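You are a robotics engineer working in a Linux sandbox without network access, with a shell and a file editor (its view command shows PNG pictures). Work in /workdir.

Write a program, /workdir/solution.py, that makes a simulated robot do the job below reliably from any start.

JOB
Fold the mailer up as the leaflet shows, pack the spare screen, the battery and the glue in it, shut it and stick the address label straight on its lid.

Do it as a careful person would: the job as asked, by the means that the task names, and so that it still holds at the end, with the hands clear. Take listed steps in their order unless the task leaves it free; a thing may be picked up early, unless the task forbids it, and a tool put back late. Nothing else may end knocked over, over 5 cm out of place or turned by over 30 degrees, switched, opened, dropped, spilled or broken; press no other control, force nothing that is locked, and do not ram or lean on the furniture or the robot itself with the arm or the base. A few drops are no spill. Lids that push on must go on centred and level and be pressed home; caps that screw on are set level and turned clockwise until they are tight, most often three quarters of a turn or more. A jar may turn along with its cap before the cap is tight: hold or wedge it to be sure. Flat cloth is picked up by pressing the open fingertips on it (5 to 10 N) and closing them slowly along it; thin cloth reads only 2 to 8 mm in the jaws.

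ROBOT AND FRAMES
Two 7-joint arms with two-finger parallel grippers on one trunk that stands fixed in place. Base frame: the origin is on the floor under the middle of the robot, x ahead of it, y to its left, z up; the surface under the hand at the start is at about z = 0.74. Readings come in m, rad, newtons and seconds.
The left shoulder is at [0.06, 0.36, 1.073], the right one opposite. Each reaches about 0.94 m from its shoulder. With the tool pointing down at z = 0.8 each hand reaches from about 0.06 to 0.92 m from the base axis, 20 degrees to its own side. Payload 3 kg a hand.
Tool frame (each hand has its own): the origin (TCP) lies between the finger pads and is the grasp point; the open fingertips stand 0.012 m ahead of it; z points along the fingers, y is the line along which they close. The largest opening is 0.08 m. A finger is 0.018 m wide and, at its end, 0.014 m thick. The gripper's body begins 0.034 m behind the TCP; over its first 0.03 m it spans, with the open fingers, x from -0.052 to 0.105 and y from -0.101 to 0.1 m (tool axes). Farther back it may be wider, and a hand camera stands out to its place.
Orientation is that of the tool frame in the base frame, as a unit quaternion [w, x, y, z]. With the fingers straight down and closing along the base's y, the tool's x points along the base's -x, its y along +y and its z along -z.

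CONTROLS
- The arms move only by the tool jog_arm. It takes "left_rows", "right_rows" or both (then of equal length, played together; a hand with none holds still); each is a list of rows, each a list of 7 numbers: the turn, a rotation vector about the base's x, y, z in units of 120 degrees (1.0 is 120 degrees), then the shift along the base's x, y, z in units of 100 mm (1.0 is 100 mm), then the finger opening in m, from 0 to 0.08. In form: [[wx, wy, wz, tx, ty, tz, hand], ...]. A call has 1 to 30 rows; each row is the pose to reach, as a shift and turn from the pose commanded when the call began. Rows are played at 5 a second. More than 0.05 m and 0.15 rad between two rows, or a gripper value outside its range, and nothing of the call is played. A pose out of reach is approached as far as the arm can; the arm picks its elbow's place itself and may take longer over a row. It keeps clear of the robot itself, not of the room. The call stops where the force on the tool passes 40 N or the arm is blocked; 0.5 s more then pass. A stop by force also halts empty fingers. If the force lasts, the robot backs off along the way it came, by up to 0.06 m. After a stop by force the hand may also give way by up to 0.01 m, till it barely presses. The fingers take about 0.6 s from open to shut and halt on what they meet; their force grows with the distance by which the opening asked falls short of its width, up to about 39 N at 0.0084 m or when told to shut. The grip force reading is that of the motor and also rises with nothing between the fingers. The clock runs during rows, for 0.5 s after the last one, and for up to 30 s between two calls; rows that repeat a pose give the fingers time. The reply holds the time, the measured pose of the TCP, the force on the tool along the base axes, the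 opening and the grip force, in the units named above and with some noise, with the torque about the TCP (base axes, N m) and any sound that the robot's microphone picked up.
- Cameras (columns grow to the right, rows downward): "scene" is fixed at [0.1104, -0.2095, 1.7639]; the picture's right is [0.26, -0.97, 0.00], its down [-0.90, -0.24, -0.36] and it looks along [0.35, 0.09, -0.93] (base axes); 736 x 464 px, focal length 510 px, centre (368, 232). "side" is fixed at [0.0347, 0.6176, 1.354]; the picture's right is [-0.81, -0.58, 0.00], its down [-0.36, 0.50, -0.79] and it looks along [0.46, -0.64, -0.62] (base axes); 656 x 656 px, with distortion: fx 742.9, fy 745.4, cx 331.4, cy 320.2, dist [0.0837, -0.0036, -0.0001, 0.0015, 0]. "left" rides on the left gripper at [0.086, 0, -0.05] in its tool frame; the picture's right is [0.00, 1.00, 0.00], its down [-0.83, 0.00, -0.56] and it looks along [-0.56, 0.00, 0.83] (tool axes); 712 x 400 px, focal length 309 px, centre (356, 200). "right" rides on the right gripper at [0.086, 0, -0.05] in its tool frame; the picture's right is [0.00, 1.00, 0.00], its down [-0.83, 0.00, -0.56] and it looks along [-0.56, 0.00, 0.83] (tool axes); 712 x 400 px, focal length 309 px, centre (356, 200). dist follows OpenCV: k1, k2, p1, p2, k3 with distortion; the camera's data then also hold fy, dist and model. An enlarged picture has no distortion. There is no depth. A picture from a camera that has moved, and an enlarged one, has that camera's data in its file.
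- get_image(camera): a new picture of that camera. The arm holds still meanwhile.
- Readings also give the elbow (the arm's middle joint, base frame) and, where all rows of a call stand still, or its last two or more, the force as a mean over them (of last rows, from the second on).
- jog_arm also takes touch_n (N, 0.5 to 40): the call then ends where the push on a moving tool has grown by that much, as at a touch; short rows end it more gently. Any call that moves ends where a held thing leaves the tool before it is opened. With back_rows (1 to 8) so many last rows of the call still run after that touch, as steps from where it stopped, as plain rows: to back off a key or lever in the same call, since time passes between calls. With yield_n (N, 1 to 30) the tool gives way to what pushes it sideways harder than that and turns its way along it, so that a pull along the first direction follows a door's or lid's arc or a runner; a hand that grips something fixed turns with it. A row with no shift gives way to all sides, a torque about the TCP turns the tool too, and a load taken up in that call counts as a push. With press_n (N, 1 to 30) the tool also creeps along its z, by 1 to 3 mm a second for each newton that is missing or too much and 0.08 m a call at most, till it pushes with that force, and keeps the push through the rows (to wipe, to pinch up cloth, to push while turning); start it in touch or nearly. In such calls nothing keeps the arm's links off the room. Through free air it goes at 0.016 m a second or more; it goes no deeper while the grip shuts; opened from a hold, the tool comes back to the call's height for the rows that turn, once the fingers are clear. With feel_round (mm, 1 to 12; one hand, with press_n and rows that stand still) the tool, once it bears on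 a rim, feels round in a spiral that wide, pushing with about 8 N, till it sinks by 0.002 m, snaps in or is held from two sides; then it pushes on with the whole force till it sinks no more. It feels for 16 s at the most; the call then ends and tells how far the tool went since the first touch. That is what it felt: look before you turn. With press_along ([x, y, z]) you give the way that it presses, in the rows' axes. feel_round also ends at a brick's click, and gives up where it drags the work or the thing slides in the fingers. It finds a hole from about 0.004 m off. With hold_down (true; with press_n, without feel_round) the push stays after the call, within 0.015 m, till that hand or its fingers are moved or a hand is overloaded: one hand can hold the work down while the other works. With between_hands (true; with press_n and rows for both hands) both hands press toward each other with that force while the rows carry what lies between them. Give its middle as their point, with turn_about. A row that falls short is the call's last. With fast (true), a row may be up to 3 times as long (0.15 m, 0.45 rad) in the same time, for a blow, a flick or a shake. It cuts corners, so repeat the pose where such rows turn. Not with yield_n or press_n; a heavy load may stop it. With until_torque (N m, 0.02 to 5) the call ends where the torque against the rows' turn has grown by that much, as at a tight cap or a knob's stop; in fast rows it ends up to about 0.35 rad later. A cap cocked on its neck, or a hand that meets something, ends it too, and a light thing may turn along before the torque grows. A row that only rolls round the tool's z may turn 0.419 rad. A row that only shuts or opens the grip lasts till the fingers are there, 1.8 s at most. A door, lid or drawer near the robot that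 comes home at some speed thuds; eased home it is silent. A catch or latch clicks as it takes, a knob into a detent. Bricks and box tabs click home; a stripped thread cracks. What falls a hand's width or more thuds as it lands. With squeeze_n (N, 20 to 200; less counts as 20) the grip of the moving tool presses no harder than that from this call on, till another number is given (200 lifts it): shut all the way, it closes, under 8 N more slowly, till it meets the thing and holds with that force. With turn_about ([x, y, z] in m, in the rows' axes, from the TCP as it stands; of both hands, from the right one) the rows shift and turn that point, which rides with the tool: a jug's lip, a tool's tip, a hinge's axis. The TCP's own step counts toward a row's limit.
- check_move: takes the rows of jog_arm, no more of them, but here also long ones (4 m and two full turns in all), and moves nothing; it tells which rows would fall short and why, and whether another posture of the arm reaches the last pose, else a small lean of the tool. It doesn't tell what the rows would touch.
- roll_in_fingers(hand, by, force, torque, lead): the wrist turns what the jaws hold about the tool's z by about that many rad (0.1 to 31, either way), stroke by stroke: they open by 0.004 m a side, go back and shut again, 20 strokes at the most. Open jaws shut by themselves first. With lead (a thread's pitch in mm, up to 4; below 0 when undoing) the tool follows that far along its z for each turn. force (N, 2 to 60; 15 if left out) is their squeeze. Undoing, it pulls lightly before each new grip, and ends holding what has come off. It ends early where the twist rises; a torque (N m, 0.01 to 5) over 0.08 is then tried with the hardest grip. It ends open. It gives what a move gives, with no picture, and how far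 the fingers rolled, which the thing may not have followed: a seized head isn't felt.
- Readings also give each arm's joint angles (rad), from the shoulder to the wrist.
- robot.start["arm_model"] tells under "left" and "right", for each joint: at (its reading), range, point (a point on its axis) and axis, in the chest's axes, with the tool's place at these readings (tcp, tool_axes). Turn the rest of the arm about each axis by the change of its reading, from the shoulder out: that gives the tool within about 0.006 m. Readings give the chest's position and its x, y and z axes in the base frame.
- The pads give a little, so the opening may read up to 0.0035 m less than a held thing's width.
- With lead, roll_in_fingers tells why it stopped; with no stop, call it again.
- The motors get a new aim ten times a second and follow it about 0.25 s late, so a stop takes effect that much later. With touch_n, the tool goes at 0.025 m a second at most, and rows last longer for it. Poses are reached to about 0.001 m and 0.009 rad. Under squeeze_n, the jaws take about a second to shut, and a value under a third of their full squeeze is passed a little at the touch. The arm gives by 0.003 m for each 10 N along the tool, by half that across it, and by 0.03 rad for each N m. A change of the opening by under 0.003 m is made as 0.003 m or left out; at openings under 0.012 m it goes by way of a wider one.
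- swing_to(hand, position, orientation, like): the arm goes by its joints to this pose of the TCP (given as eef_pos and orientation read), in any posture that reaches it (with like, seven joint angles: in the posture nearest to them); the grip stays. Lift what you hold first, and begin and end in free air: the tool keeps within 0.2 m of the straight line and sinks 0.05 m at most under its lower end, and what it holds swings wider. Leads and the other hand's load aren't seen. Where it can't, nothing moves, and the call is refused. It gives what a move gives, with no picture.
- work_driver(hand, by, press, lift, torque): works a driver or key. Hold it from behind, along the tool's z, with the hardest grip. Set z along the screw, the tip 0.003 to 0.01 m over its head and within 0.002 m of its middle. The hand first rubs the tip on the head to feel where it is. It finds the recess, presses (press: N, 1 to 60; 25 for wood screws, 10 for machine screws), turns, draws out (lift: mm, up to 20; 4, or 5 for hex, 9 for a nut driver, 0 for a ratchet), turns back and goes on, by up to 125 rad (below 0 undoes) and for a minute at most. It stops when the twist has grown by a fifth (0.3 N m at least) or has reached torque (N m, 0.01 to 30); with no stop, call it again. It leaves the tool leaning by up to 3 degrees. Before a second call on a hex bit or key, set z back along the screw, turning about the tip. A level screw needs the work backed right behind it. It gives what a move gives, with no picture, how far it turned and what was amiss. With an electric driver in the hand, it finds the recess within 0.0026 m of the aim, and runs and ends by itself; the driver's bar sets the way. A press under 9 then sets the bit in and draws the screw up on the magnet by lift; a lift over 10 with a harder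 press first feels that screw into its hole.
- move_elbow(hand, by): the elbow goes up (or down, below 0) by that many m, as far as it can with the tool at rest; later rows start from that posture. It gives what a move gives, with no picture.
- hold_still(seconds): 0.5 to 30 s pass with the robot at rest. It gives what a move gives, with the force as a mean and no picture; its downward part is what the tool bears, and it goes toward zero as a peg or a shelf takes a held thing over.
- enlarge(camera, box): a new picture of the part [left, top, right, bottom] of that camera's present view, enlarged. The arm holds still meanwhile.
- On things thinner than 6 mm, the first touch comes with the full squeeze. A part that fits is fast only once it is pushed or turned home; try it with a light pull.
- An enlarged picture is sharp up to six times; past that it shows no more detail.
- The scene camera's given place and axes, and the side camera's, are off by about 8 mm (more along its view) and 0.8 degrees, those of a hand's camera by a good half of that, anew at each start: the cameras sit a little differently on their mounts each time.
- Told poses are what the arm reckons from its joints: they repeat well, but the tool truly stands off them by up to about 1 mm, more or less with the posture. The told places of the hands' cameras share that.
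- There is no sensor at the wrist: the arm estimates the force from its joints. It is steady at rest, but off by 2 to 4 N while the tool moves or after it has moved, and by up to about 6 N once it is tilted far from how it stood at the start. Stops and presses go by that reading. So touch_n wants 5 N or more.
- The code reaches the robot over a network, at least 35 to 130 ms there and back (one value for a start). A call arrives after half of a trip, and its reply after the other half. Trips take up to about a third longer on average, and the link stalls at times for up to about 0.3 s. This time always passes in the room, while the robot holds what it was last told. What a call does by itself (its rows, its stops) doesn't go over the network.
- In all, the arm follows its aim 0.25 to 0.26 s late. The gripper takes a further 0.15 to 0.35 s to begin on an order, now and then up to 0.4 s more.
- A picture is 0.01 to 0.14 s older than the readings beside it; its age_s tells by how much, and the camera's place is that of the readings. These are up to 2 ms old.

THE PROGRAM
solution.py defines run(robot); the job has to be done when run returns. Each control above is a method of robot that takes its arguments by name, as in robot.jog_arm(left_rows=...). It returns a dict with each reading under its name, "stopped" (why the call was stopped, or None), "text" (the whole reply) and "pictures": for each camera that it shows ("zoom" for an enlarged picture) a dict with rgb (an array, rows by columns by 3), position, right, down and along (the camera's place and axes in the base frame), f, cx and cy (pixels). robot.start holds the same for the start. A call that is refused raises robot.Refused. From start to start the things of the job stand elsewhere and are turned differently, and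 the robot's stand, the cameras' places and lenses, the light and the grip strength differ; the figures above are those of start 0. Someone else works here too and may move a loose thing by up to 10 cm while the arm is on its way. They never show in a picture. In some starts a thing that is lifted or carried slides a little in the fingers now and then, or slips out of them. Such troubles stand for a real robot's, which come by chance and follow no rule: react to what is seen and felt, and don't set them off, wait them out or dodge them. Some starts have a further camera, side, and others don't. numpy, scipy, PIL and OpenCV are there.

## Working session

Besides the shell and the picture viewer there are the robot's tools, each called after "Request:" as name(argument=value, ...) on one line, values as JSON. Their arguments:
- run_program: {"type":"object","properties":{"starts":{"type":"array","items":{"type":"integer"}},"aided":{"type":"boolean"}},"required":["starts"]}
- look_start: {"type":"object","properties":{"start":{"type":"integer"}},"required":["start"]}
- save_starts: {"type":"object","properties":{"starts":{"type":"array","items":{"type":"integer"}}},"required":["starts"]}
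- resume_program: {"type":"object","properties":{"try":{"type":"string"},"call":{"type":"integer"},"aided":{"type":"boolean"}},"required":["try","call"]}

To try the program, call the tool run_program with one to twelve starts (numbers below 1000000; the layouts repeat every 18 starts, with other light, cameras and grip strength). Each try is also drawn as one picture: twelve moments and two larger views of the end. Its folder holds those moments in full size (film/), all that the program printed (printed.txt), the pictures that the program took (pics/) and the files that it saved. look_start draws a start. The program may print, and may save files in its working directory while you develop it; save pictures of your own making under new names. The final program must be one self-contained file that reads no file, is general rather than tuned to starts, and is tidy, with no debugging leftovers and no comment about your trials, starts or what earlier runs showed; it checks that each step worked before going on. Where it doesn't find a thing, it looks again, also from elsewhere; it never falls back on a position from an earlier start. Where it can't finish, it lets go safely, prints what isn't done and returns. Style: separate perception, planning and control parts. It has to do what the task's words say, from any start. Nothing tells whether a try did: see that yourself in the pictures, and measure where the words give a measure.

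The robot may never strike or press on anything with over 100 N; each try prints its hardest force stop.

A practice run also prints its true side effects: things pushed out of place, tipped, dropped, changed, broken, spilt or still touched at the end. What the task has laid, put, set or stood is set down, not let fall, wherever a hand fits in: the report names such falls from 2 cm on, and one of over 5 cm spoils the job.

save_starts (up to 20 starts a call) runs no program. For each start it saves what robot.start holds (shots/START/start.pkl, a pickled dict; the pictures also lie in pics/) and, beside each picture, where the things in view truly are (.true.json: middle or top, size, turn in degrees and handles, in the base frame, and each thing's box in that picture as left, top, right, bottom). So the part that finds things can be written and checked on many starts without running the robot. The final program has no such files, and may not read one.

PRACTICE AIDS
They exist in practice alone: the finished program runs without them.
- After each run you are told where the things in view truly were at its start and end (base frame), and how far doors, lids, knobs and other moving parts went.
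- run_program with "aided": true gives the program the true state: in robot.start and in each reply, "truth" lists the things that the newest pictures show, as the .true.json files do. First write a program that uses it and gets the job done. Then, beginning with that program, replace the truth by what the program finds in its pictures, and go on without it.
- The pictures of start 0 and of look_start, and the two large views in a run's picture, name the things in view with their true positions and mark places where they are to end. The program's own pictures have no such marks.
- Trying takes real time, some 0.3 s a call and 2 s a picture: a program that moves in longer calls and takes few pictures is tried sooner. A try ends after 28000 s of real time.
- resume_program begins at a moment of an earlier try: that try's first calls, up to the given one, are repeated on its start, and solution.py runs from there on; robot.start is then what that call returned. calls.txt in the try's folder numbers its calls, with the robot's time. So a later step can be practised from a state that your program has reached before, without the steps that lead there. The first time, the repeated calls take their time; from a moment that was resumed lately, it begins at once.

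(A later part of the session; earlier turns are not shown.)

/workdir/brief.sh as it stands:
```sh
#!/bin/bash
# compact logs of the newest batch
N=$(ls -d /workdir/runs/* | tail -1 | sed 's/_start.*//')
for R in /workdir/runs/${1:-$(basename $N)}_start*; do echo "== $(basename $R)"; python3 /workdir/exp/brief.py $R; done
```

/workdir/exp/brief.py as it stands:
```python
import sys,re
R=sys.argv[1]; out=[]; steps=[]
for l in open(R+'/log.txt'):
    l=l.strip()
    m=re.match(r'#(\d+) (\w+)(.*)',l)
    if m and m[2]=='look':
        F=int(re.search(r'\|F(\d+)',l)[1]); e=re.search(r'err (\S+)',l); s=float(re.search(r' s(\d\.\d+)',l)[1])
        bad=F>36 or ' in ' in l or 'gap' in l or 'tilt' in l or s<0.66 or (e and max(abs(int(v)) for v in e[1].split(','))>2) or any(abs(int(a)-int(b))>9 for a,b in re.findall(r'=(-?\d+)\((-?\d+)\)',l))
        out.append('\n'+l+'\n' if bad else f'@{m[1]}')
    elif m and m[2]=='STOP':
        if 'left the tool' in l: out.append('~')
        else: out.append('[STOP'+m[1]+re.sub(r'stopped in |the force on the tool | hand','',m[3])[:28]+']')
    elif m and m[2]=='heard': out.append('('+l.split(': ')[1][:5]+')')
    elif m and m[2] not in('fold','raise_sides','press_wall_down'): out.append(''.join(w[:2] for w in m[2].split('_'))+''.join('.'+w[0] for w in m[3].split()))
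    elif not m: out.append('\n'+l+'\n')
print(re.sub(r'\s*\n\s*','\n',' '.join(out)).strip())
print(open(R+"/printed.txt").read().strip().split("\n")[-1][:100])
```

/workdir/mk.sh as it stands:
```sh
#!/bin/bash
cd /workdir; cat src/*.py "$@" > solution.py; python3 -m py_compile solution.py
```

```bash
cd /workdir && ./brief.sh
```

```text
== 173_start35
survey [ 1.  0. -0.] [-1.  1.  0.] [-1.  1. -0.] [ 0.  2. -0.] [ 2. -1. -0.] places (590, -30, 33) (470, 20, 124)
seas.s.s [STOP15 row 5 (left): changed by as] sedo.s.s seas.b
located #44 battery moved 1 err [-4.  1. -1.]
sedo.b seas.g sedo.g @82 cabyco @113 cabyco @141 crfr @157 crtu @173 foba @193 fofr @212 cabytu @228 fobaea.l @248 fofrea.l @264 fobaea.r @284 fofrea.r @300 stfr @314 stba @330 crli @350 losi prliho.r ~ (click)
rim 88/92
prliho.l ~ (click)
rim 88/92
@413 fotu @433 fowi.l
#451 look 486,23,-89 s0.94 err 1,1,-0 LID=-66(-64) Lwing=93(90) Rfe=97(89) Rbe=94(89) |F18 in 0.00,0.00,0.00
fowi.r
#468 look 488,22,-89 s0.93 err 1,0,-0 LID=-66(-64) Rfe=97(89) Rbe=94(89) Rwing=92(88) |F20 in 0.00,0.00,0.00
pa.s.s
#494 look 488,22,-89 s0.78 err 1,0,-0 Rfe=97(89) Rbe=94(89) |F2 in 0.66,0.00,0.07
pa.b
#520 look 488,22,-89 s0.78 err 1,0,-0 Rfe=97(89) Rbe=94(89) |F3 in 0.16,0.59,0.07
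pa.g
#546 look 488,22,-89 s0.78 err 1,0,-0 Rfe=97(89) Rbe=94(89) |F2 in 0.13,0.13,0.73
shli @569 stla pela
laid [-3.  2.] 0.6
@612
laid [-3.  1.] -0.5
prla @631
The mailer is folded, packed, shut and labelled.
```

```bash
cd /workdir && ./mk.sh
```

```text
(no output)
```

Request:
run_program(starts=[44,49])

```text
start 44: the program ran to its end; ended at 1258 s after 613 calls; force stops 0; side effects: none; picture: runs/174_start44/film.png
truly, at the start (base frame, m): mailer middle [0.467, -0.15, 0.741], turned -29.0 degrees; spare screen middle [0.279, 0.196, 0.748], turned 94.0 degrees; mailer inside top [0.469, -0.147, 0.743], turned -29.0 degrees; battery middle [0.417, 0.206, 0.748], turned 31.0 degrees; glue middle [0.527, 0.197, 0.749], turned -110.0 degrees; address label middle [0.402, -0.449, 0.815], turned -104.0 degrees; label feeder middle [0.442, -0.459, 0.777], turned -104.0 degrees; mailer right front ear middle [0.522, -0.271, 0.741], turned to -0.0 degrees (shut 90.0, open 0.0); mailer left lid wing middle [0.455, 0.039, 0.741], turned to 0.0 degrees (shut 90.0, open 0.0); mailer tuck flap middle [0.58, 0.058, 0.741], turned to -0.0 degrees (shut 90.0, open 0.0); mailer right wall top middle [0.604, -0.225, 0.741], turned to -0.0 degrees (shut 90.0, open 0.0); mailer right inner wall middle [0.635, -0.242, 0.741], turned to -0.0 degrees (shut 90.0, open 0.0); mailer right outer wall middle [0.573, -0.208, 0.741], turned to -0.0 degrees (shut 90.0, open 0.0); mailer lid middle [0.544, -0.009, 0.741], turned to -0.0 degrees (shut 90.0, open 0.0); mailer leaflet middle [0.794, -0.222, 0.873], turned -92.0 degrees; mailer front wall middle [0.428, -0.222, 0.741], turned to 0.0 degrees (shut 90.0, open 0.0)
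truly, at the end (base frame, m): mailer middle [0.442, 0.007, 0.741], turned -90.0 degrees; spare screen middle [0.443, 0.01, 0.751], turned 91.0 degrees; mailer inside top [0.446, 0.007, 0.743], turned -90.0 degrees; battery middle [0.444, 0.006, 0.767], turned 90.0 degrees; glue middle [0.444, 0.005, 0.784], turned -90.0 degrees; address label middle [0.441, 0.007, 0.806], turned -89.0 degrees; mailer left wall top middle [0.442, 0.093, 0.807], turned to 89.7 degrees (shut 90.0, open 0.0); mailer right wall top middle [0.442, -0.078, 0.807], turned to 90.0 degrees (shut 90.0, open 0.0); mailer left outer wall middle [0.442, 0.096, 0.774], turned to 89.6 degrees (shut 90.0, open 0.0); mailer left lid wing middle [0.444, 0.085, 0.781], turned to 89.1 degrees (shut 90.0, open 0.0); mailer left inner wall middle [0.442, 0.089, 0.775], turned to 89.7 degrees (shut 90.0, open 0.0); mailer left back ear middle [0.469, 0.092, 0.772], turned to 89.4 degrees (shut 90.0, open 0.0); label feeder middle [0.441, -0.459, 0.777], turned -104.0 degrees; mailer left front ear middle [0.414, 0.092, 0.773], turned to 89.4 degrees (shut 90.0, open 0.0); mailer right outer wall middle [0.442, -0.081, 0.774], turned to 89.6 degrees (shut 90.0, open 0.0); mailer right lid wing middle [0.444, -0.07, 0.781], turned to 89.1 degrees (shut 90.0, open 0.0)
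truly, parts that move: mailer right front ear turns from 90 (shut) to 0 (open) degrees: -0 at the start, -42.5 to 154.7 on the way, 89.4 at the end; mailer left lid wing turns from 90 (shut) to 0 (open) degrees: 0 at the start, 0 to 148 on the way, 89.1 at the end; mailer tuck flap turns from 90 (shut) to 0 (open) degrees: -0 at the start, -0.1 to 115 on the way, 88.1 at the end; mailer right wall top turns from 90 (shut) to 0 (open) degrees: -0 at the start, -1 to 92.5 on the way, 90 at the end; mailer right inner wall turns from 90 (shut) to 0 (open) degrees: -0 at the start, -0 to 140.7 on the way, 89.4 at the end; mailer right outer wall turns from 90 (shut) to 0 (open) degrees: -0 at the start, -0.1 to 90.5 on the way, 89.6 at the end; mailer lid turns from 90 (shut) to 0 (open) degrees: -0 at the start, -103.4 to 91.5 on the way, 91.5 at the end; mailer front wall turns from 90 (shut) to 0 (open) degrees: 0 at the start, 0 to 150.4 on the way, 89.2 at the end
The mailer is folded, packed, shut and labelled.

start 49: the program ran to its end; ended at 1137 s after 552 calls; force stops 0; side effects: none; picture: runs/174_start49/film.png
truly, at the start (base frame, m): mailer middle [0.496, 0.03, 0.741], turned 63.0 degrees; spare screen middle [0.421, 0.281, 0.748], turned -41.0 degrees; mailer inside top [0.493, 0.032, 0.743], turned 63.0 degrees; battery middle [0.619, 0.418, 0.748], turned -108.0 degrees; glue middle [0.695, 0.252, 0.749], turned -63.0 degrees; address label middle [0.508, -0.359, 0.815], turned -72.0 degrees; mailer right inner wall middle [0.584, 0.201, 0.741], turned to -0.0 degrees (shut 90.0, open 0.0); mailer right back ear middle [0.474, 0.161, 0.741], turned to 0.0 degrees (shut 90.0, open 0.0); mailer right wall top middle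 [0.568, 0.17, 0.741], turned to -0.0 degrees (shut 90.0, open 0.0); mailer right lid wing middle [0.399, 0.194, 0.741], turned to 0.0 degrees (shut 90.0, open 0.0); mailer right outer wall middle [0.552, 0.138, 0.741], turned to -0.0 degrees (shut 90.0, open 0.0); mailer right front ear middle [0.616, 0.088, 0.741], turned to -0.0 degrees (shut 90.0, open 0.0); mailer left front ear middle [0.518, -0.101, 0.741], turned to -0.0 degrees (shut 90.0, open 0.0); mailer back wall middle [0.424, 0.068, 0.741], turned to -0.0 degrees (shut 90.0, open 0.0); mailer lid middle [0.353, 0.104, 0.741], turned to -0.0 degrees (shut 90.0, open 0.0); mailer left wall top middle [0.424, -0.109, 0.741], turned to -0.0 degrees (shut 90.0, open 0.0)
truly, at the end (base frame, m): mailer middle [0.481, 0.105, 0.741], turned -89.0 degrees; spare screen middle [0.482, 0.109, 0.751], turned -89.0 degrees; mailer inside top [0.485, 0.106, 0.743], turned -89.0 degrees; battery middle [0.483, 0.107, 0.767], turned -89.0 degrees; glue middle [0.74, 0.338, 0.749], turned -90.0 degrees; address label middle [0.508, -0.359, 0.815], turned -72.0 degrees; mailer left lid wing middle [0.559, 0.185, 0.849], turned to 89.2 degrees (shut 90.0, open 0.0); mailer left wall top middle [0.479, 0.191, 0.806], turned to 91.0 degrees (shut 90.0, open 0.0); mailer tuck flap middle [0.616, 0.109, 0.878], turned to 60.3 degrees (shut 90.0, open 0.0); mailer lid middle [0.573, 0.108, 0.828], turned to -62.5 degrees (shut 90.0, open 0.0); mailer left outer wall middle [0.478, 0.194, 0.774], turned to 89.6 degrees (shut 90.0, open 0.0); mailer left inner wall middle [0.479, 0.187, 0.775], turned to 88.4 degrees (shut 90.0, open 0.0); mailer left front ear middle [0.451, 0.19, 0.773], turned to 89.4 degrees (shut 90.0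, open 0.0); mailer left back ear middle [0.506, 0.191, 0.773], turned to 89.4 degrees (shut 90.0, open 0.0); label feeder middle [0.547, -0.347, 0.777], turned -72.0 degrees; mailer right lid wing middle [0.563, 0.028, 0.849], turned to 83.8 degrees (shut 90.0, open 0.0)
truly, parts that move: mailer right inner wall turns from 90 (shut) to 0 (open) degrees: -0 at the start, -0 to 139.9 on the way, 89.5 at the end; mailer right back ear turns from 90 (shut) to 0 (open) degrees: 0 at the start, -37.7 to 149.6 on the way, 89.4 at the end; mailer right wall top turns from 90 (shut) to 0 (open) degrees: -0 at the start, -1.2 to 91.8 on the way, 89.9 at the end; mailer right lid wing turns from 90 (shut) to 0 (open) degrees: 0 at the start, 0 to 148.4 on the way, 83.8 at the end; mailer right outer wall turns from 90 (shut) to 0 (open) degrees: -0 at the start, -0.1 to 90.5 on the way, 89.6 at the end; mailer right front ear turns from 90 (shut) to 0 (open) degrees: -0 at the start, -50.8 to 154.3 on the way, 89.4 at the end; mailer left front ear turns from 90 (shut) to 0 (open) degrees: -0 at the start, -57.5 to 152.4 on the way, 89.4 at the end; mailer back wall turns from 90 (shut) to 0 (open) degrees: -0 at the start, -0 to 150.5 on the way, 89.5 at the end
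Drawing back, as a move was cut short: out of reach
Drawing back, as a move was cut short: out of reach
Drawing back, as a move was cut short: out of reach
Drawing back, as a move was cut short: out of reach
Giving up, as 4 tries to pack the glue have failed
Not done: pack the glue, shut the lid, put the label on the lid, press the label on
```

```bash
cd /workdir; ls runs | tail -3
```

```text
173_start35
174_start44
174_start49
```

```bash
cd /workdir && grep -n "reach" runs/174_start49/calls.txt | cut -c1-260 | head; tail -70 runs/174_start49/calls.txt | cut -c1-150 | head -40; cat src/d1_layout.py
```

```text
483 1032.4 s swing_to
484 1034.6 s jog_arm
485 1034.7 s get_image
486 1034.8 s get_image
487 1037.1 s jog_arm
488 1037.2 s get_image
489 1037.3 s get_image
490 1040.0 s jog_arm
491 1041.0 s jog_arm
492 1041.8 s swing_to
493 1046.3 s jog_arm
494 1048.1 s jog_arm
495 1049.8 s jog_arm
496 1051.0 s jog_arm
497 1054.6 s swing_to
498 1055.6 s swing_to
499 1057.9 s jog_arm
500 1058.0 s get_image
501 1058.1 s get_image
502 1060.2 s jog_arm
503 1060.3 s get_image
504 1060.4 s get_image
505 1063.2 s jog_arm
506 1064.2 s jog_arm
507 1065.0 s swing_to
508 1069.6 s jog_arm
509 1071.4 s jog_arm
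510 1073.2 s jog_arm
511 1074.3 s jog_arm
512 1077.9 s swing_to
513 1078.8 s swing_to
514 1081.2 s jog_arm
515 1081.2 s get_image
516 1081.3 s get_image
517 1083.5 s jog_arm
518 1083.6 s get_image
519 1083.8 s get_image
520 1086.8 s jog_arm
521 1087.7 s jog_arm
522 1088.5 s swing_to


# ======================================================================================================
# Planning: where to work
# ======================================================================================================

SHOULDERS = {'left': vec(60, 360, 333), 'right': vec(60, -360, 333)}
OUTWARD = {'left': EY, 'right': -EY}
HAND_OUTLINE = np.array([(x, y * side, 0) for side in (1, -1)
                         for x, y in ((18, 103), (-18, 103), (28, 60), (-28, 60), (65, 22), (105, 22), (-55, 22))])


def area(*rectangles):
    return {str(bounds): Part(rectangle(*bounds), 0) for bounds in rectangles}


# The front and back walls are raised with the blank lying crosswise, so that each hand has one end of it on its
# own side; the rest is done with the front wall toward the robot. These areas hold the blank and the hands.
CROSSWISE_AREA = area((-230, 230, -55, 55), (-135, 135, -240, 270), (-100, 105, 270, 400))
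SQUARE_AREA = area((-375, 375, -45, 30), (-290, 290, -110, 110), (-220, 220, 0, 190), (-130, 130, 0, 250))


def wrist(hand, pose):
    """The wrist as seen from the shoulder."""
    return pose.tip - 219 * pose.axes[:, 2] - SHOULDERS[hand]


def reach_margin(hand, pose):
    """How far the wrist is from being too near the shoulder or too far from it."""
    span = norm(wrist(hand, pose))
    return min(span - 315, 775 - span)


def kept_from_shoulder(hand, pose, span):
    """The pose, moved outward on the level if that is needed to keep the wrist so far from the shoulder."""
    x, y, z = wrist(hand, pose)
    lack = np.sqrt(max(0, span ** 2 - z ** 2)) - np.hypot(x, y)
    return pose.moved(max(0, lack) * unit((x, y, 0)))


def hand_room(table, pose):
    return table.room(pose.tip + HAND_OUTLINE @ pose.axes.T)


def work_places(table):
    """The two places of the mailer, as the areas that the work takes up there."""
    def best(parts, yaw, footing, wish, wrists):
        def cost(place):
            room = table.room(outline + (*place, 0))
            span = min(norm(turned.frame.point(point) + (*place, 0) - SHOULDERS[hand]) for hand, point in wrists.items())
            return (8 * max(0, 20 - room) + 30 * max(0, 3 - room) + 10 * max(0, 295 - span) + norm(np.subtract(place, wish))
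                    + 20 * max(0, -table.support(turned.frame.point([footing]) + (*place, 0))))

        turned = Thing(parts, dict(x=0, y=0, yaw=yaw))
        outline = turned.outline()
        x, y = min(itertools.product(range(390, 680, 10), range(-120, 220, 10)), key=cost)
        return turned.but(dict(x=x, y=y))

    return (best(CROSSWISE_AREA, 0, (-218, 0, 0), (470, -30), {'left': (0, 320, 220), 'right': (0, -200, 220)}),
            best(SQUARE_AREA, -90, (0, -75, 0), (470, 20), {hand: (200 * SIGN[hand], -150, 205) for hand in HANDS}))


def offset_from(mailer, place):
    """How far the mailer is from a place; a degree counts as 3 mm."""
    return max(norm(mailer.frame.origin - place.frame.origin), 3 * abs(wrap(mailer['yaw'] - place['yaw'])))


def plan_route(mailer, place, table):
    """Frames that lead to a place: a shift to where there is room to turn, the turn and another shift."""
    start, goal = mailer.frame, place.frame
    outline = start.local(mailer.outline())[::2]
    change = wrap(goal.yaw - start.yaw)

    def route(via, change):
        stops = [vec(*start.origin[:2], start.yaw), vec(*via, start.yaw), vec(*via, start.yaw + change),
                 vec(*goal.origin[:2], start.yaw + change)]
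        return [start] + [Frame(*values) for a, b in zip(stops, stops[1:])
                          for values in np.linspace(a, b, int(norm((b - a) * (1, 1, 3)) / 15) + 2)[1:]]

    def cost(frames):
        crowding = sum(max(0, 20 - table.room(frame.point(outline))) for frame in frames)
        overhang = sum(max(0, 60 - table.support(frame.point([(0, 30, 0)]))) for frame in frames)
        return crowding + overhang + 3 * len(frames)

    vias = [start.origin[:2]] + [goal.origin[:2] + (x, y) for x in range(-120, 91, 30) for y in range(-90, 151, 30)]
    return min((route(via, change) for via in vias), key=cost)


# The flat blank is carried between two closed hands, each with its fingertips in an inside corner of the outline.
CORNER_PAIRS = [((130 * s, 50.5), (-130 * s, -50.5)) for s in (1, -1)] + [((73 * s, 208.5), (-130 * s, -50.5)) for s in (1, -1)]
SHOVES = [((130, 50.5), -EX), ((-130, 50.5), EX), ((0, -113), EY), ((0, 267.5), -EY)]
CAMERA_SIDES = (EX, EY, -EX, -EY)


def corner_pose(frame, corner, camera, z=1.7, gap=0.7):
    half = vec(9, 13.3) if camera[0] else vec(13.3, 9)
    return frame.pose((*(corner + np.sign(corner) * (half + gap)), z), EZ, camera, 0)


def corner_margins(hand, corner, camera, route, table):
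    """How amply a hand can keep its fingertips in a corner, at each frame of a route."""
    poses = [corner_pose(frame, corner, camera) for frame in route]
    return np.array([min(reach_margin(hand, pose), hand_room(table, pose) - 10, table.support([pose.tip]) - 15,
                         (pose.axes[:, 0] @ OUTWARD[hand] - cos(100)) * 200) for pose in poses])


def plan_corner_grip(route, table):
    """The corner and the camera's side for each hand that last for the longest part of the route, and that part."""
    options = []
    for pair in CORNER_PAIRS + [pair[::-1] for pair in CORNER_PAIRS]:
        apart = np.array([(frame.axes[1, :2] @ unit(np.subtract(*pair)) - cos(52)) * 200 for frame in route])
        if apart[0] < -10:
            continue
        choices = [[(corner, camera, corner_margins(hand, corner, camera, route, table)) for camera in CAMERA_SIDES]
                   for hand, corner in zip(HANDS, pair)]
        for left, right in itertools.product(*choices):
            margins = np.minimum.accumulate(np.min([apart, left[2], right[2]], axis=0))
            options.append((margins, {'left': left[:2], 'right': right[:2]}))
    for slack in (0, 10):
        margins, grip = max(options, key=lambda option: ((option[0] > -slack).sum(), np.minimum(option[0], 40).mean()))
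        count = (margins > -slack).sum()
        if count >= min(5, len(route)):
            return grip, route[:count]
    return None


def plan_shove(mailer, place, table):
    """Where two hands find no room, one pushes the blank straight on toward its middle, to where they do."""
    start, options = mailer.frame, []
    outline = start.local(mailer.outline())
    for (corner, way), length, hand, camera in itertools.product(SHOVES, (40, 60, 90), HANDS, CAMERA_SIDES):
        route = [Frame(*start.point(way * ahead)[:2], start.yaw) for ahead in range(0, length + 1, 10)]
        margin = min(corner_margins(hand, corner, camera, route, table).min(), table.support([route[-1].origin]) - 50,
                     (table.room(route[-1].point(outline)) - 5) / 3, start.point((*corner, 0)) @ OUTWARD[hand] + 50)
        if margin > -10:
            options.append((norm(route[-1].origin - place.frame.origin) - 3 * min(margin, 20), {hand: (corner, camera)}, route))
    for _, grip, route in sorted(options, key=lambda option: option[0]):
        if plan_corner_grip(plan_route(mailer.at(route[-1]), place, table), table):
            return grip, route
    raise Trouble('there is no way to get hold of the blank')


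def footprint(item, fingers_too=False):
    """Points all over the ground under an item, and with that the ground that the fingers need to take it."""
    length, width = item.parts['body'].corners.max(axis=0) + (0, 28 * fingers_too)
    return item.frame.point(list(itertools.product(np.linspace(-length, length, 9), np.linspace(-width, width, 7), [0])))


def plan_parking(item, offset, others, busy, table):
    """A place for an item that is clear of the busy areas, and where a hand fits over its middle and `offset` beside that."""
    chart, neighbours = table.distance_from(busy), table.distance_from(others)

    def cost(place):
        ground, way = footprint(place), np.sign(place['yaw'] - 45)
        poses = [place.frame.pose((way * along, 0, 80), EZ, EX * way, 0) for along in (0, offset)]
        margins = (table.read(chart, ground) - 20, table.support(ground) - 12, min(hand_room(table, pose) for pose in poses) - 25,
                   min(reach_margin('left', pose) for pose in poses) - 20, table.read(neighbours, footprint(place, True)) - 10,
                   table.read(neighbours, ground) - 35)
        return (-20 * np.minimum(margins, 0).sum() - np.minimum(margins, 30).sum()
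                + norm(place.frame.origin - item.frame.origin) / 20)

    return min((item.but(dict(x=x, y=y, yaw=yaw)) for x in range(300, 821, 20) for y in range(200, 661, 20)
                for yaw in (0, 90)), key=cost)
```

```bash
cd /workdir && cat src/d2_poses.py src/e_rig.py
```

```text
# ======================================================================================================
# Planning: the poses of the hands
# ======================================================================================================

FINGER = 13.3
HOME_POSTURE = (0.2, 0.0, 0.0, 2.3, 0.0, 0.9, -1.4)


def home_pose(hand):
    return WORLD.pose(vec(450, 0, 330) + 270 * OUTWARD[hand], EZ, OUTWARD[hand], 80)


def survey_pose(hand, shift=0.0):
    return WORLD.pose(vec(380 + shift, 0, 450) + (300 + shift) * OUTWARD[hand], lean(EX, 10), -EX, 80)


def look_pose(hand, mailer, ahead=0):
    """High beside the mailer, with the camera looking in at it."""
    middle = np.clip(mailer.frame.point((0, 25, 0)), (400, -80, 0), (600, 170, 0))
    return WORLD.pose(middle + 175 * OUTWARD[hand] + vec(ahead, 0, 300), EZ, OUTWARD[hand], 80)


def jaw(frame, point, tilt, opening, out=EX, camera=-EY, inner=False, forward=0):
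    """Jaws that close along `out` and lean that way. The point is the tip of the outer finger's pad, or with
    `inner` that of the inner finger's back."""
    nod = turn(EX, forward)
    across = nod @ (out * cos(tilt) - EZ * sin(tilt))
    distance = -opening / 2 - FINGER if inner else opening / 2
    return frame.pose(vec(*point) - across * distance, nod @ lean(out, tilt), nod @ camera, opening)


def nose(frame, point, out, tilt=0):
    """Both fingertips side by side, with their inner edges at the point."""
    across = out * cos(tilt) - EZ * sin(tilt)
    return frame.pose(vec(*point) + 8.5 * across, lean(out, tilt), across, 60)


def fingertip(frame, point, up, camera, opening, along, ahead):
    """A hand with a given spot of its tips at the point: `ahead` toward the camera and `along` the jaws."""
    up = unit(up)
    camera = unit(camera - up * (up @ camera))
    return frame.pose(vec(*point) - camera * ahead - np.cross(up, camera) * along, up, camera, opening)


class EndWalls:
    """The front wall is worked by the right hand; the tuck flap, and the back wall by way of it, by the left."""

    def __init__(self, mailer):
        self.mailer, self.frame = mailer, mailer.frame.side('left')

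    def front(self, y, z, tilt=2.5):
        return jaw(self.frame, (22, y, z), tilt, 80, -EY, EX)

    def back(self, y, z, tilt=2.5):
        return jaw(self.frame, (0, y, z), tilt, 80, EY, -EX)

    def front_stop(self, y, z):
        return nose(self.frame, (0, y, z), -EY)

    def back_stop(self, y, z):
        return nose(self.frame, (0, y, z), EY)

    def hold(self, z):
        return Side(self.mailer, 'left').hold_flat(z)

    @staticmethod
    def level(z):
        """The lean that keeps the idle finger just over the card while the working one is at height z."""
        return max(-10, np.degrees(np.arcsin((3.5 - z) / (80 if z < 3.5 else 93))))

    def front_lift(self, angle, squeeze):
        z = 0.5 + (64 - squeeze) * sin(angle)
        return self.front(-46 - (67 - squeeze) * cos(angle), z, self.level(z))

    def tuck_lift(self, angle, squeeze):
        z = 0.5 + (59 - squeeze) * sin(angle)
        return self.back(205.5 + (62 - squeeze) * cos(angle), z - 3.5, self.level(z))

    def front_fold(self, angle):
        """Nearly upright while the wall is low, so as not to lift the mailer by it."""
        tilt = np.interp(angle, (70, 115), (8, 28))
        edge, slope = BLANK.but({'front': angle}).spot('front', 0, -113, 0), max(angle, 90 - tilt)
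        return nose(self.frame, (0, edge[1] + 10 * cos(slope), max(5, edge[2] - 10 * sin(slope))), -EY, tilt)

    def back_fold(self, angle):
        give = np.clip(0.8 * angle, 0, 8)
        angles = {'back': angle, 'lid': give, 'tuck': self.mailer['tuck'] + 0.35 * give}
        edge, slope = BLANK.but(angles).spot('tuck', 0, 267.5, 0), max(sum(angles.values()), 68)
        return nose(self.frame, (0, edge[1] - 12 * cos(slope), max(8, edge[2] - 12 * sin(slope))), EY, 22)

    def back_press(self, angle, radius=55):
        """On the outer face of the back wall, or further out on the lid."""
        return nose(self.frame, BLANK.but({'back': angle}).spot('back', 0, 49 + radius, 0), EY, 22)


class Side:
    """The poses in which a hand works on its own side of the mailer. x leads outward on that side."""
    BACK_EAR_SWEEP = ((140, 45, 30), (125, 33, 30), (112, 22, 31), (100, 16, 33), (86, 14, 35), (73, 14, 37), (64, 19, 38), (54, 29, 38))
    # Ways of the fingers at a side wall, all at one y: x and z, the lean, the opening and the lean toward the robot.
    AHEAD_OF_WING = -16
    SCOOP_FROM_TABLE = ((225, 12, 19, 0), (219, 24, 27, 0), (209, 39, 35, 0), (194, 52, 42, 0))
    SCOOP_OVER = ((178, 64, 45, 0), (157, 76, 45, 25), (132, 86, 45, 50))
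    WALL_UP = ((148, 43, 45, 50), (122, 44, 45, 50), (105, 46, 45, 50), (91, 48, 45, 48))
    LINING_DOWN = ((91, 47, 30, 43, 3), (90.5, 48, 15, 39, 6), (90.3, 50, 3, 36, 8))
    BACKING = (91, 50, 55, 50)
    BACKING_OFF = ((100, 45, 50, 80), (190, 35, 45, 80), (230, 120, 20, 80))
    # The wing's angle, and the place of the fingertips along the lid's x and z. It allows for the lid giving way.
    WING_STROKE = np.array([(-15, 117, -31.4), (0, 117, -19.4), (10, 119.3, -2), (20, 119, 16), (30, 116.9, 31),
                            (50, 110.1, 46), (70, 97.2, 51), (90, 82.7, 48), (110, 65.8, 42), (130, 53.8, 34.2),
                            (150, 45.5, 26.9)])

    def __init__(self, mailer, hand):
        self.mailer, self.frame = mailer, mailer.frame.side(hand)

    def shift(self, pose, *by):
        return self.frame.shift(pose, *by)

    def hold_flat(self, z):
        """Over the lining of a side wall that still lies flat."""
        return nose(self.frame, (178, 0, z + 17 * sin(15)), EX, 15)

    def on_ear(self, wall, angle, radius, height):
        """A point on the outer face of an ear."""
        shape = BLANK.but({wall: min(self.mailer[wall], 88), f'right {wall} ear': angle})
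        return shape.spot(f'right {wall} ear', 85 + radius, (49 + height) * (1 if wall == 'back' else -1), 0)

    def front_ear(self, angle):
        radius, height, forward, ahead = (np.interp(angle, (15, 60, 80, 105, 150), values) for values in (
            (36, 36, 34, 31, 34), (19, 22, 26, 32, 32), (0.33, 0.33, 0.3, 0.15, 0), (-8.5, -8.5, -8.5, 8.5, 8.5)))
        return fingertip(self.frame, self.on_ear('front', angle, radius, height), vec(0.42, -forward, 1), -EY, 0, -FINGER, ahead)

    def back_ear(self, angle):
        """Between the open jaws, for the hand's body to stay in front of the wing."""
        return fingertip(self.frame, self.on_ear('back', angle, 37, 22), vec(0.58, -0.1, 1), EX, 80, 40, -8.5)

    def back_ear_sweep(self, *point):
        return fingertip(self.frame, point, vec(0.4, -0.55, 1), -EY, 0, -FINGER, 0)

    def at_end(self, x, z, tilt=4, opening=54):
        """The outer finger's pad at the tab on the end of the lining."""
        return jaw(self.frame, (x, -3, z), tilt, opening)

    def lining_lift(self, angle, squeeze):
        return self.at_end(156.5 + (69 - squeeze) * cos(angle), (69 - squeeze) * sin(angle))

    def scoop(self, x, z, tilt, opening):
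        return jaw(self.frame, (x, self.AHEAD_OF_WING, z), tilt, opening, inner=True)

    def claw(self, x, z, tilt, opening, forward=0):
        """The outer finger stands the wall up while the inner one turns the lining down."""
        return jaw(self.frame, (x, self.AHEAD_OF_WING, z), tilt, opening, forward=forward)

    def pinch(self, z, opening):
        return self.claw(85 + opening / 2, z, 0, opening, 8)

    def tuck_grip(self, opening, lift=0, slant=0, **angles):
        shape = BLANK.but({name: angles.get(name, self.mailer[name]) for name in ('back', 'lid', 'tuck')})
        up = shape.placed()['tuck'][0] @ heading(90 - slant)
        return self.frame.pose(shape.spot('tuck', 65 * sin(slant), 243.5 + lift, CARD / 2), up, EX, opening)

    def wing_push(self, angle):
        shape = BLANK.but({'back': 90, 'lid': self.mailer['lid']})
        axes = shape.placed()['lid'][0]
        x, z = (np.interp(angle, self.WING_STROKE[:, 0], self.WING_STROKE[:, k]) for k in (1, 2))
        return self.frame.pose(shape.spot('lid', x, 171, z), axes @ lean(EX, 62), axes @ lean(-EX, 28), 0)

    def rim_hold(self, depth):
        return self.frame.pose(vec(90, 0, 68) - lean(EX, 42) * depth, lean(EX, 42), EX, 60)

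    def label_pin(self, z):
        return fingertip(self.frame, (0, 30, z), vec(0.4, 0.85, 1), EY, 0, -FINGER, 8.5)

    def label_press(self, *point):
        return self.frame.pose(point, EZ, EX, 0)

    def label_watch(self):
        return self.frame.pose((135, 85, 160), EZ, EX, 80)


def over_box(frame, x, y, z, opening):
    return frame.pose((x, y, z), EZ, -EX, opening)


def lid_swing(frame, lid, tuck, back=0):
    """The front finger's back on the tuck flap: it swings the lid over and keeps the flap turned in."""
    point = BLANK.but({'back': 90, 'lid': lid, 'tuck': tuck}).spot('tuck', 0, 251.5 - FINGER * (lid + tuck >= 90), -back)
    return over_box(frame, -5, point[1] + 25 + FINGER * (lid + tuck < 90), point[2], 50)


class Grasp(namedtuple('Grasp', 'way offset pitch')):
    """Across an item, 7 mm deep, with the camera toward one of its ends and the fingers `offset` that way."""

    def pose(self, item, lift, opening):
        height = item.get('z', 0) + item.parts['body'].height - 7 + lift
        return item.frame.pose((self.way * self.offset, 0, height), lean(EX * self.way, self.pitch), EX * self.way, opening)


ANY_OFFSET = (0, 15, -15, 28, -28)


def plan_grasp(item, offsets, others, table, pitches=(0, 15, -15, 28, -28)):
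    """The best of the grasps whose fingers come down clear of the other items, or None."""
    def clear(grasp):
        ground = [(grasp.way * grasp.offset + x, side * (width + y), 0) for x in (-12, 12) for y in (8, 18, 28) for side in (1, -1)]
        return table.read(neighbours, item.frame.point(ground)) > 2

    def cost(grasp):
        pose = grasp.pose(item, 0, 0)
        strain = max(0, -pose.axes[:, 0] @ unit(vec(-0.3, 1, 0)))
        return (max(0, 10 - reach_margin('left', pose)) + max(0, 5 - hand_room(table, pose)) / 2 + 100 * strain
                + abs(grasp.pitch) / 10 + abs(grasp.offset) / 4)

    width, neighbours = item.parts['body'].corners[:, 1].max(), table.distance_from(others)
    return min(filter(clear, itertools.starmap(Grasp, itertools.product((1, -1), offsets, pitches))), key=cost, default=None)


# The items are stacked in this order. They are held near one end and tilted, for the hand to stay clear of the walls.
Stowage = namedtuple('Stowage', 'floor roll pitch offset')
STOWAGE = {'spare screen': Stowage(3, 0, 22, 54), 'battery': Stowage(19, 3, 12, 30), 'glue': Stowage(35, 5, 0, 0)}


def stow_pose(frame, name, opening, lift=0):
    floor, roll, pitch, offset = STOWAGE[name]
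    axes, half = turn(EX, roll) @ turn(EY, pitch), vec(*ITEM_SIZES[name]) / 2
    middle = vec(0, 0, floor + 0.5 + lift + abs(axes[2]) @ half)
    return frame.pose(middle + axes @ vec(-offset, 0, half[2] - 7), axes[:, 2], -axes[:, 0], opening)


# The places of the fingertips along the label and over the table, and their opening. In the pinch, the lower pad
# follows the arc on which the label's free end bends up, so that it does not shove the label back.
LABEL_PINCH = ((-24, 71, 40), (-22.7, 79.2, 34), (-24.2, 84, 27), (-24.2, 88.1, 19), (-23.3, 90.2, 12), (-26.3, 87, 0))
LABEL_PEEL = ((-20, 100, 0), (-5, 120, 0), (10, 140, 0), (15, 150, 0))
LABEL_LAYING = ((-12, 145, 0), (-10, 124, 0), (-15, 108, 0), (-22.5, 93, 0))
LID_TOP = 67.5


def label_grip(frame, swivel, y, z, opening):
    """The jaws hold the label's free end at a slope. The hand is swivelled outward in the plane of its pads."""
    axes = turn(EX, -45) @ turn(EZ, swivel)
    return frame.pose((0, y, z), axes @ -EY, axes @ -EX, opening)


def off_plane(pose):
    """The angle by which the right hand points to the left of its arm's plane."""
    x, y, _ = wrist('right', pose)
    return np.degrees(np.arcsin(unit((-y, x, 0)) @ pose.axes[:, 2])) - 5


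def leaning_posture(pose):
    """For the right hand to point away from the robot, its forearm has to be rolled one way or the other."""
    return (0.0, 0.2, -0.1, 2.4, 2.0, 0.7, -0.7) if off_plane(pose) > 0 else (0.0, 0.4, 0.7, 2.4, -2.0, 0.7, -2.2)


def plan_swivel(feeder, mailer):
    """A swivel that keeps the wrist away from the shoulder, and the forearm's roll away from its ends."""
    def strain(frame, swivel, way):
        poses = [label_grip(frame, swivel, *at) for at in way]
        return max(max(0, 10 - reach_margin('right', pose)) + max(0, 22 - abs(off_plane(pose))) for pose in poses)

    return min(range(-15, 56, 5), key=lambda swivel: (
        strain(feeder, swivel, LABEL_PINCH) + strain(mailer, swivel, LABEL_LAYING) + abs(swivel - 10) / 6))


def corrected(used, wanted, seen):
    """Working in the frame `used` has put a thing where it is `seen`. In this frame it will come where it is wanted."""
    return Frame(*wanted.point(seen.local(used.origin))[:2], used.yaw + wrap(wanted.yaw - seen.yaw))


# ======================================================================================================
# Control: the arms
# ======================================================================================================

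class Rig:
    """Moves the hands through poses and takes pictures."""
    TIP_AHEAD = 12.0
    MAX_ROWS = 30
    GIVE = vec(0.15, 0.15, 0.3)     # mm for each newton, along the tool's axes

    def __init__(self, robot):
        self.robot = robot
        self.reply = robot.hold_still(seconds=0.5)
        self.aim = {hand: self.measured(hand) for hand in HANDS}
        self.clicks = 0

    def measured(self, hand):
        w, x, y, z = self.reply[hand + '_orientation']
        axes = Rotation.from_quat([x, y, z, w]).as_matrix()
        tcp = (np.array(self.reply[hand + '_eef_pos']) - TABLE_TOP) * 1000
        return Pose(tcp + self.TIP_AHEAD * axes[:, 2], axes, np.clip(self.reply[hand + '_opening'] * 1000, 0, 80))

    def force(self, hand):
        return np.array(self.reply[hand + '_contact_force'])

    def tcp(self, pose):
        return pose.tip - self.TIP_AHEAD * pose.axes[:, 2]

    def rows(self, hand, path):
        start = self.aim[hand]
        return [[*map(float, turn_between(start.axes, pose.axes) / 120),
                 *map(float, (self.tcp(pose) - self.tcp(start)) / 100), float(pose.opening) / 1000] for pose in path]

    def sampled(self, hand, poses, step):
        """The way through the poses, cut into pieces that are short enough for one row each."""
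        path, last = [], self.aim[hand]
        for pose in poses:
            spin = turn_between(last.axes, pose.axes)
            count = max(1, int(np.ceil(max(norm(pose.tip - last.tip) / step, norm(spin) / 7) - 1e-9)))
            span = min(335, norm(wrist(hand, last)), norm(wrist(hand, pose)))
            path += [kept_from_shoulder(hand, Pose(last.tip + (pose.tip - last.tip) * part, turn(spin, part) @ last.axes, pose.opening), span)
                     for part in np.linspace(0, 1, count + 1)[1:]]
            last = pose
        return path

    def move(self, step=32, carrying=False, **named):
        """Takes a list of poses for either hand or both, and options of jog_arm."""
        paths = {hand: self.sampled(hand, named.pop(hand), step) for hand in HANDS if hand in named}
        count = max(map(len, paths.values()))
        paths = {hand: path + path[-1:] * (count - len(path)) for hand, path in paths.items()}
        interruptions = 0
        while any(paths.values()):
            rows = {hand + '_rows': self.rows(hand, path[:self.MAX_ROWS]) for hand, path in paths.items()}
            self.jog(**rows, **named)
            self.clicks += 'click' in self.reply['text']
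            short = max(norm(self.measured(hand).tip - path[:self.MAX_ROWS][-1].tip) for hand, path in paths.items())
            stopped = self.reply['stopped'] or ('out of reach' in self.reply['text'] and short > 8 and 'out of reach')
            if stopped:
                paths = self.after_stop(paths)
                interruptions += 1
                jolted = [hand for hand in HANDS if hand not in paths and f'({hand} hand)' in stopped]
                if interruptions > 4 or not (jolted or ('left the tool' in stopped and not carrying)):
                    raise Trouble('a move was cut short: ' + re.split('[;]| [(]the ', stopped)[0])
                for hand in jolted:
                    self.press_again(hand)
                continue
            for hand, path in paths.items():
                self.aim[hand] = path[:self.MAX_ROWS][-1]
                paths[hand] = path[self.MAX_ROWS:]

    def jog(self, **arguments):
        try:
            self.reply = self.robot.jog_arm(**arguments)
        except self.robot.Refused as refusal:
            raise Trouble(f'a move was refused: {refusal}') from refusal

    def after_stop(self, paths):
        """Reckons the aims from where the hands stand and how they are loaded. Returns what is left of the paths."""
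        for hand in paths:
            here = self.measured(hand)
            self.aim[hand] = here.moved(-here.axes @ (self.GIVE * (self.force(hand) @ here.axes)))
        done = min(range(min(self.MAX_ROWS, *map(len, paths.values()))),
                   key=lambda i: sum(norm(path[i].tip - self.aim[hand].tip) for hand, path in paths.items()))
        return {hand: path[done:] for hand, path in paths.items()}

    def press_again(self, hand):
        """A hand that holds the work down gives way at a jolt. This brings it back."""
        aim = self.aim[hand]
        self.after_stop({hand: [aim]})
        self.go(hand, aim, step=1.5)

    def go(self, hand, *poses, **options):
        return self.move(**{hand: list(poses)}, **options)

    def push(self, hand, *poses, **options):
        """Moves as far as the hand gets. Returns how far short of the last pose it has stopped."""
        with contextlib.suppress(Trouble):
            self.go(hand, *poses, **options)
        return norm(self.aim[hand].tip - poses[-1].tip)

    def feel(self, hand, *poses, **options):
        """Moves gently, till the hand touches something."""
        return self.push(hand, *poses, touch_n=8, step=5, **options)

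    def swing(self, hand, pose, like):
        """Goes to a pose by the joints, in the posture nearest to `like`. Returns whether it has got there."""
        x, y, z, w = map(float, Rotation.from_matrix(pose.axes).as_quat())
        try:
            self.reply = self.robot.swing_to(hand=hand, position=list(map(float, self.tcp(pose) / 1000 + TABLE_TOP)),
                                             orientation=[w, x, y, z], like=list(like))
        except self.robot.Refused:
            return False
        self.aim[hand] = self.measured(hand) if self.reply['stopped'] else pose.opened(self.aim[hand].opening)
        return not self.reply['stopped']

    def set_jaws(self, hand, opening, **options):
        self.go(hand, self.aim[hand].opened(opening), **options)

    def wait(self, seconds):
        self.reply = self.robot.hold_still(seconds=seconds)

    def picture(self, camera):
        return self.robot.get_image(camera=camera)['pictures'][camera]
```

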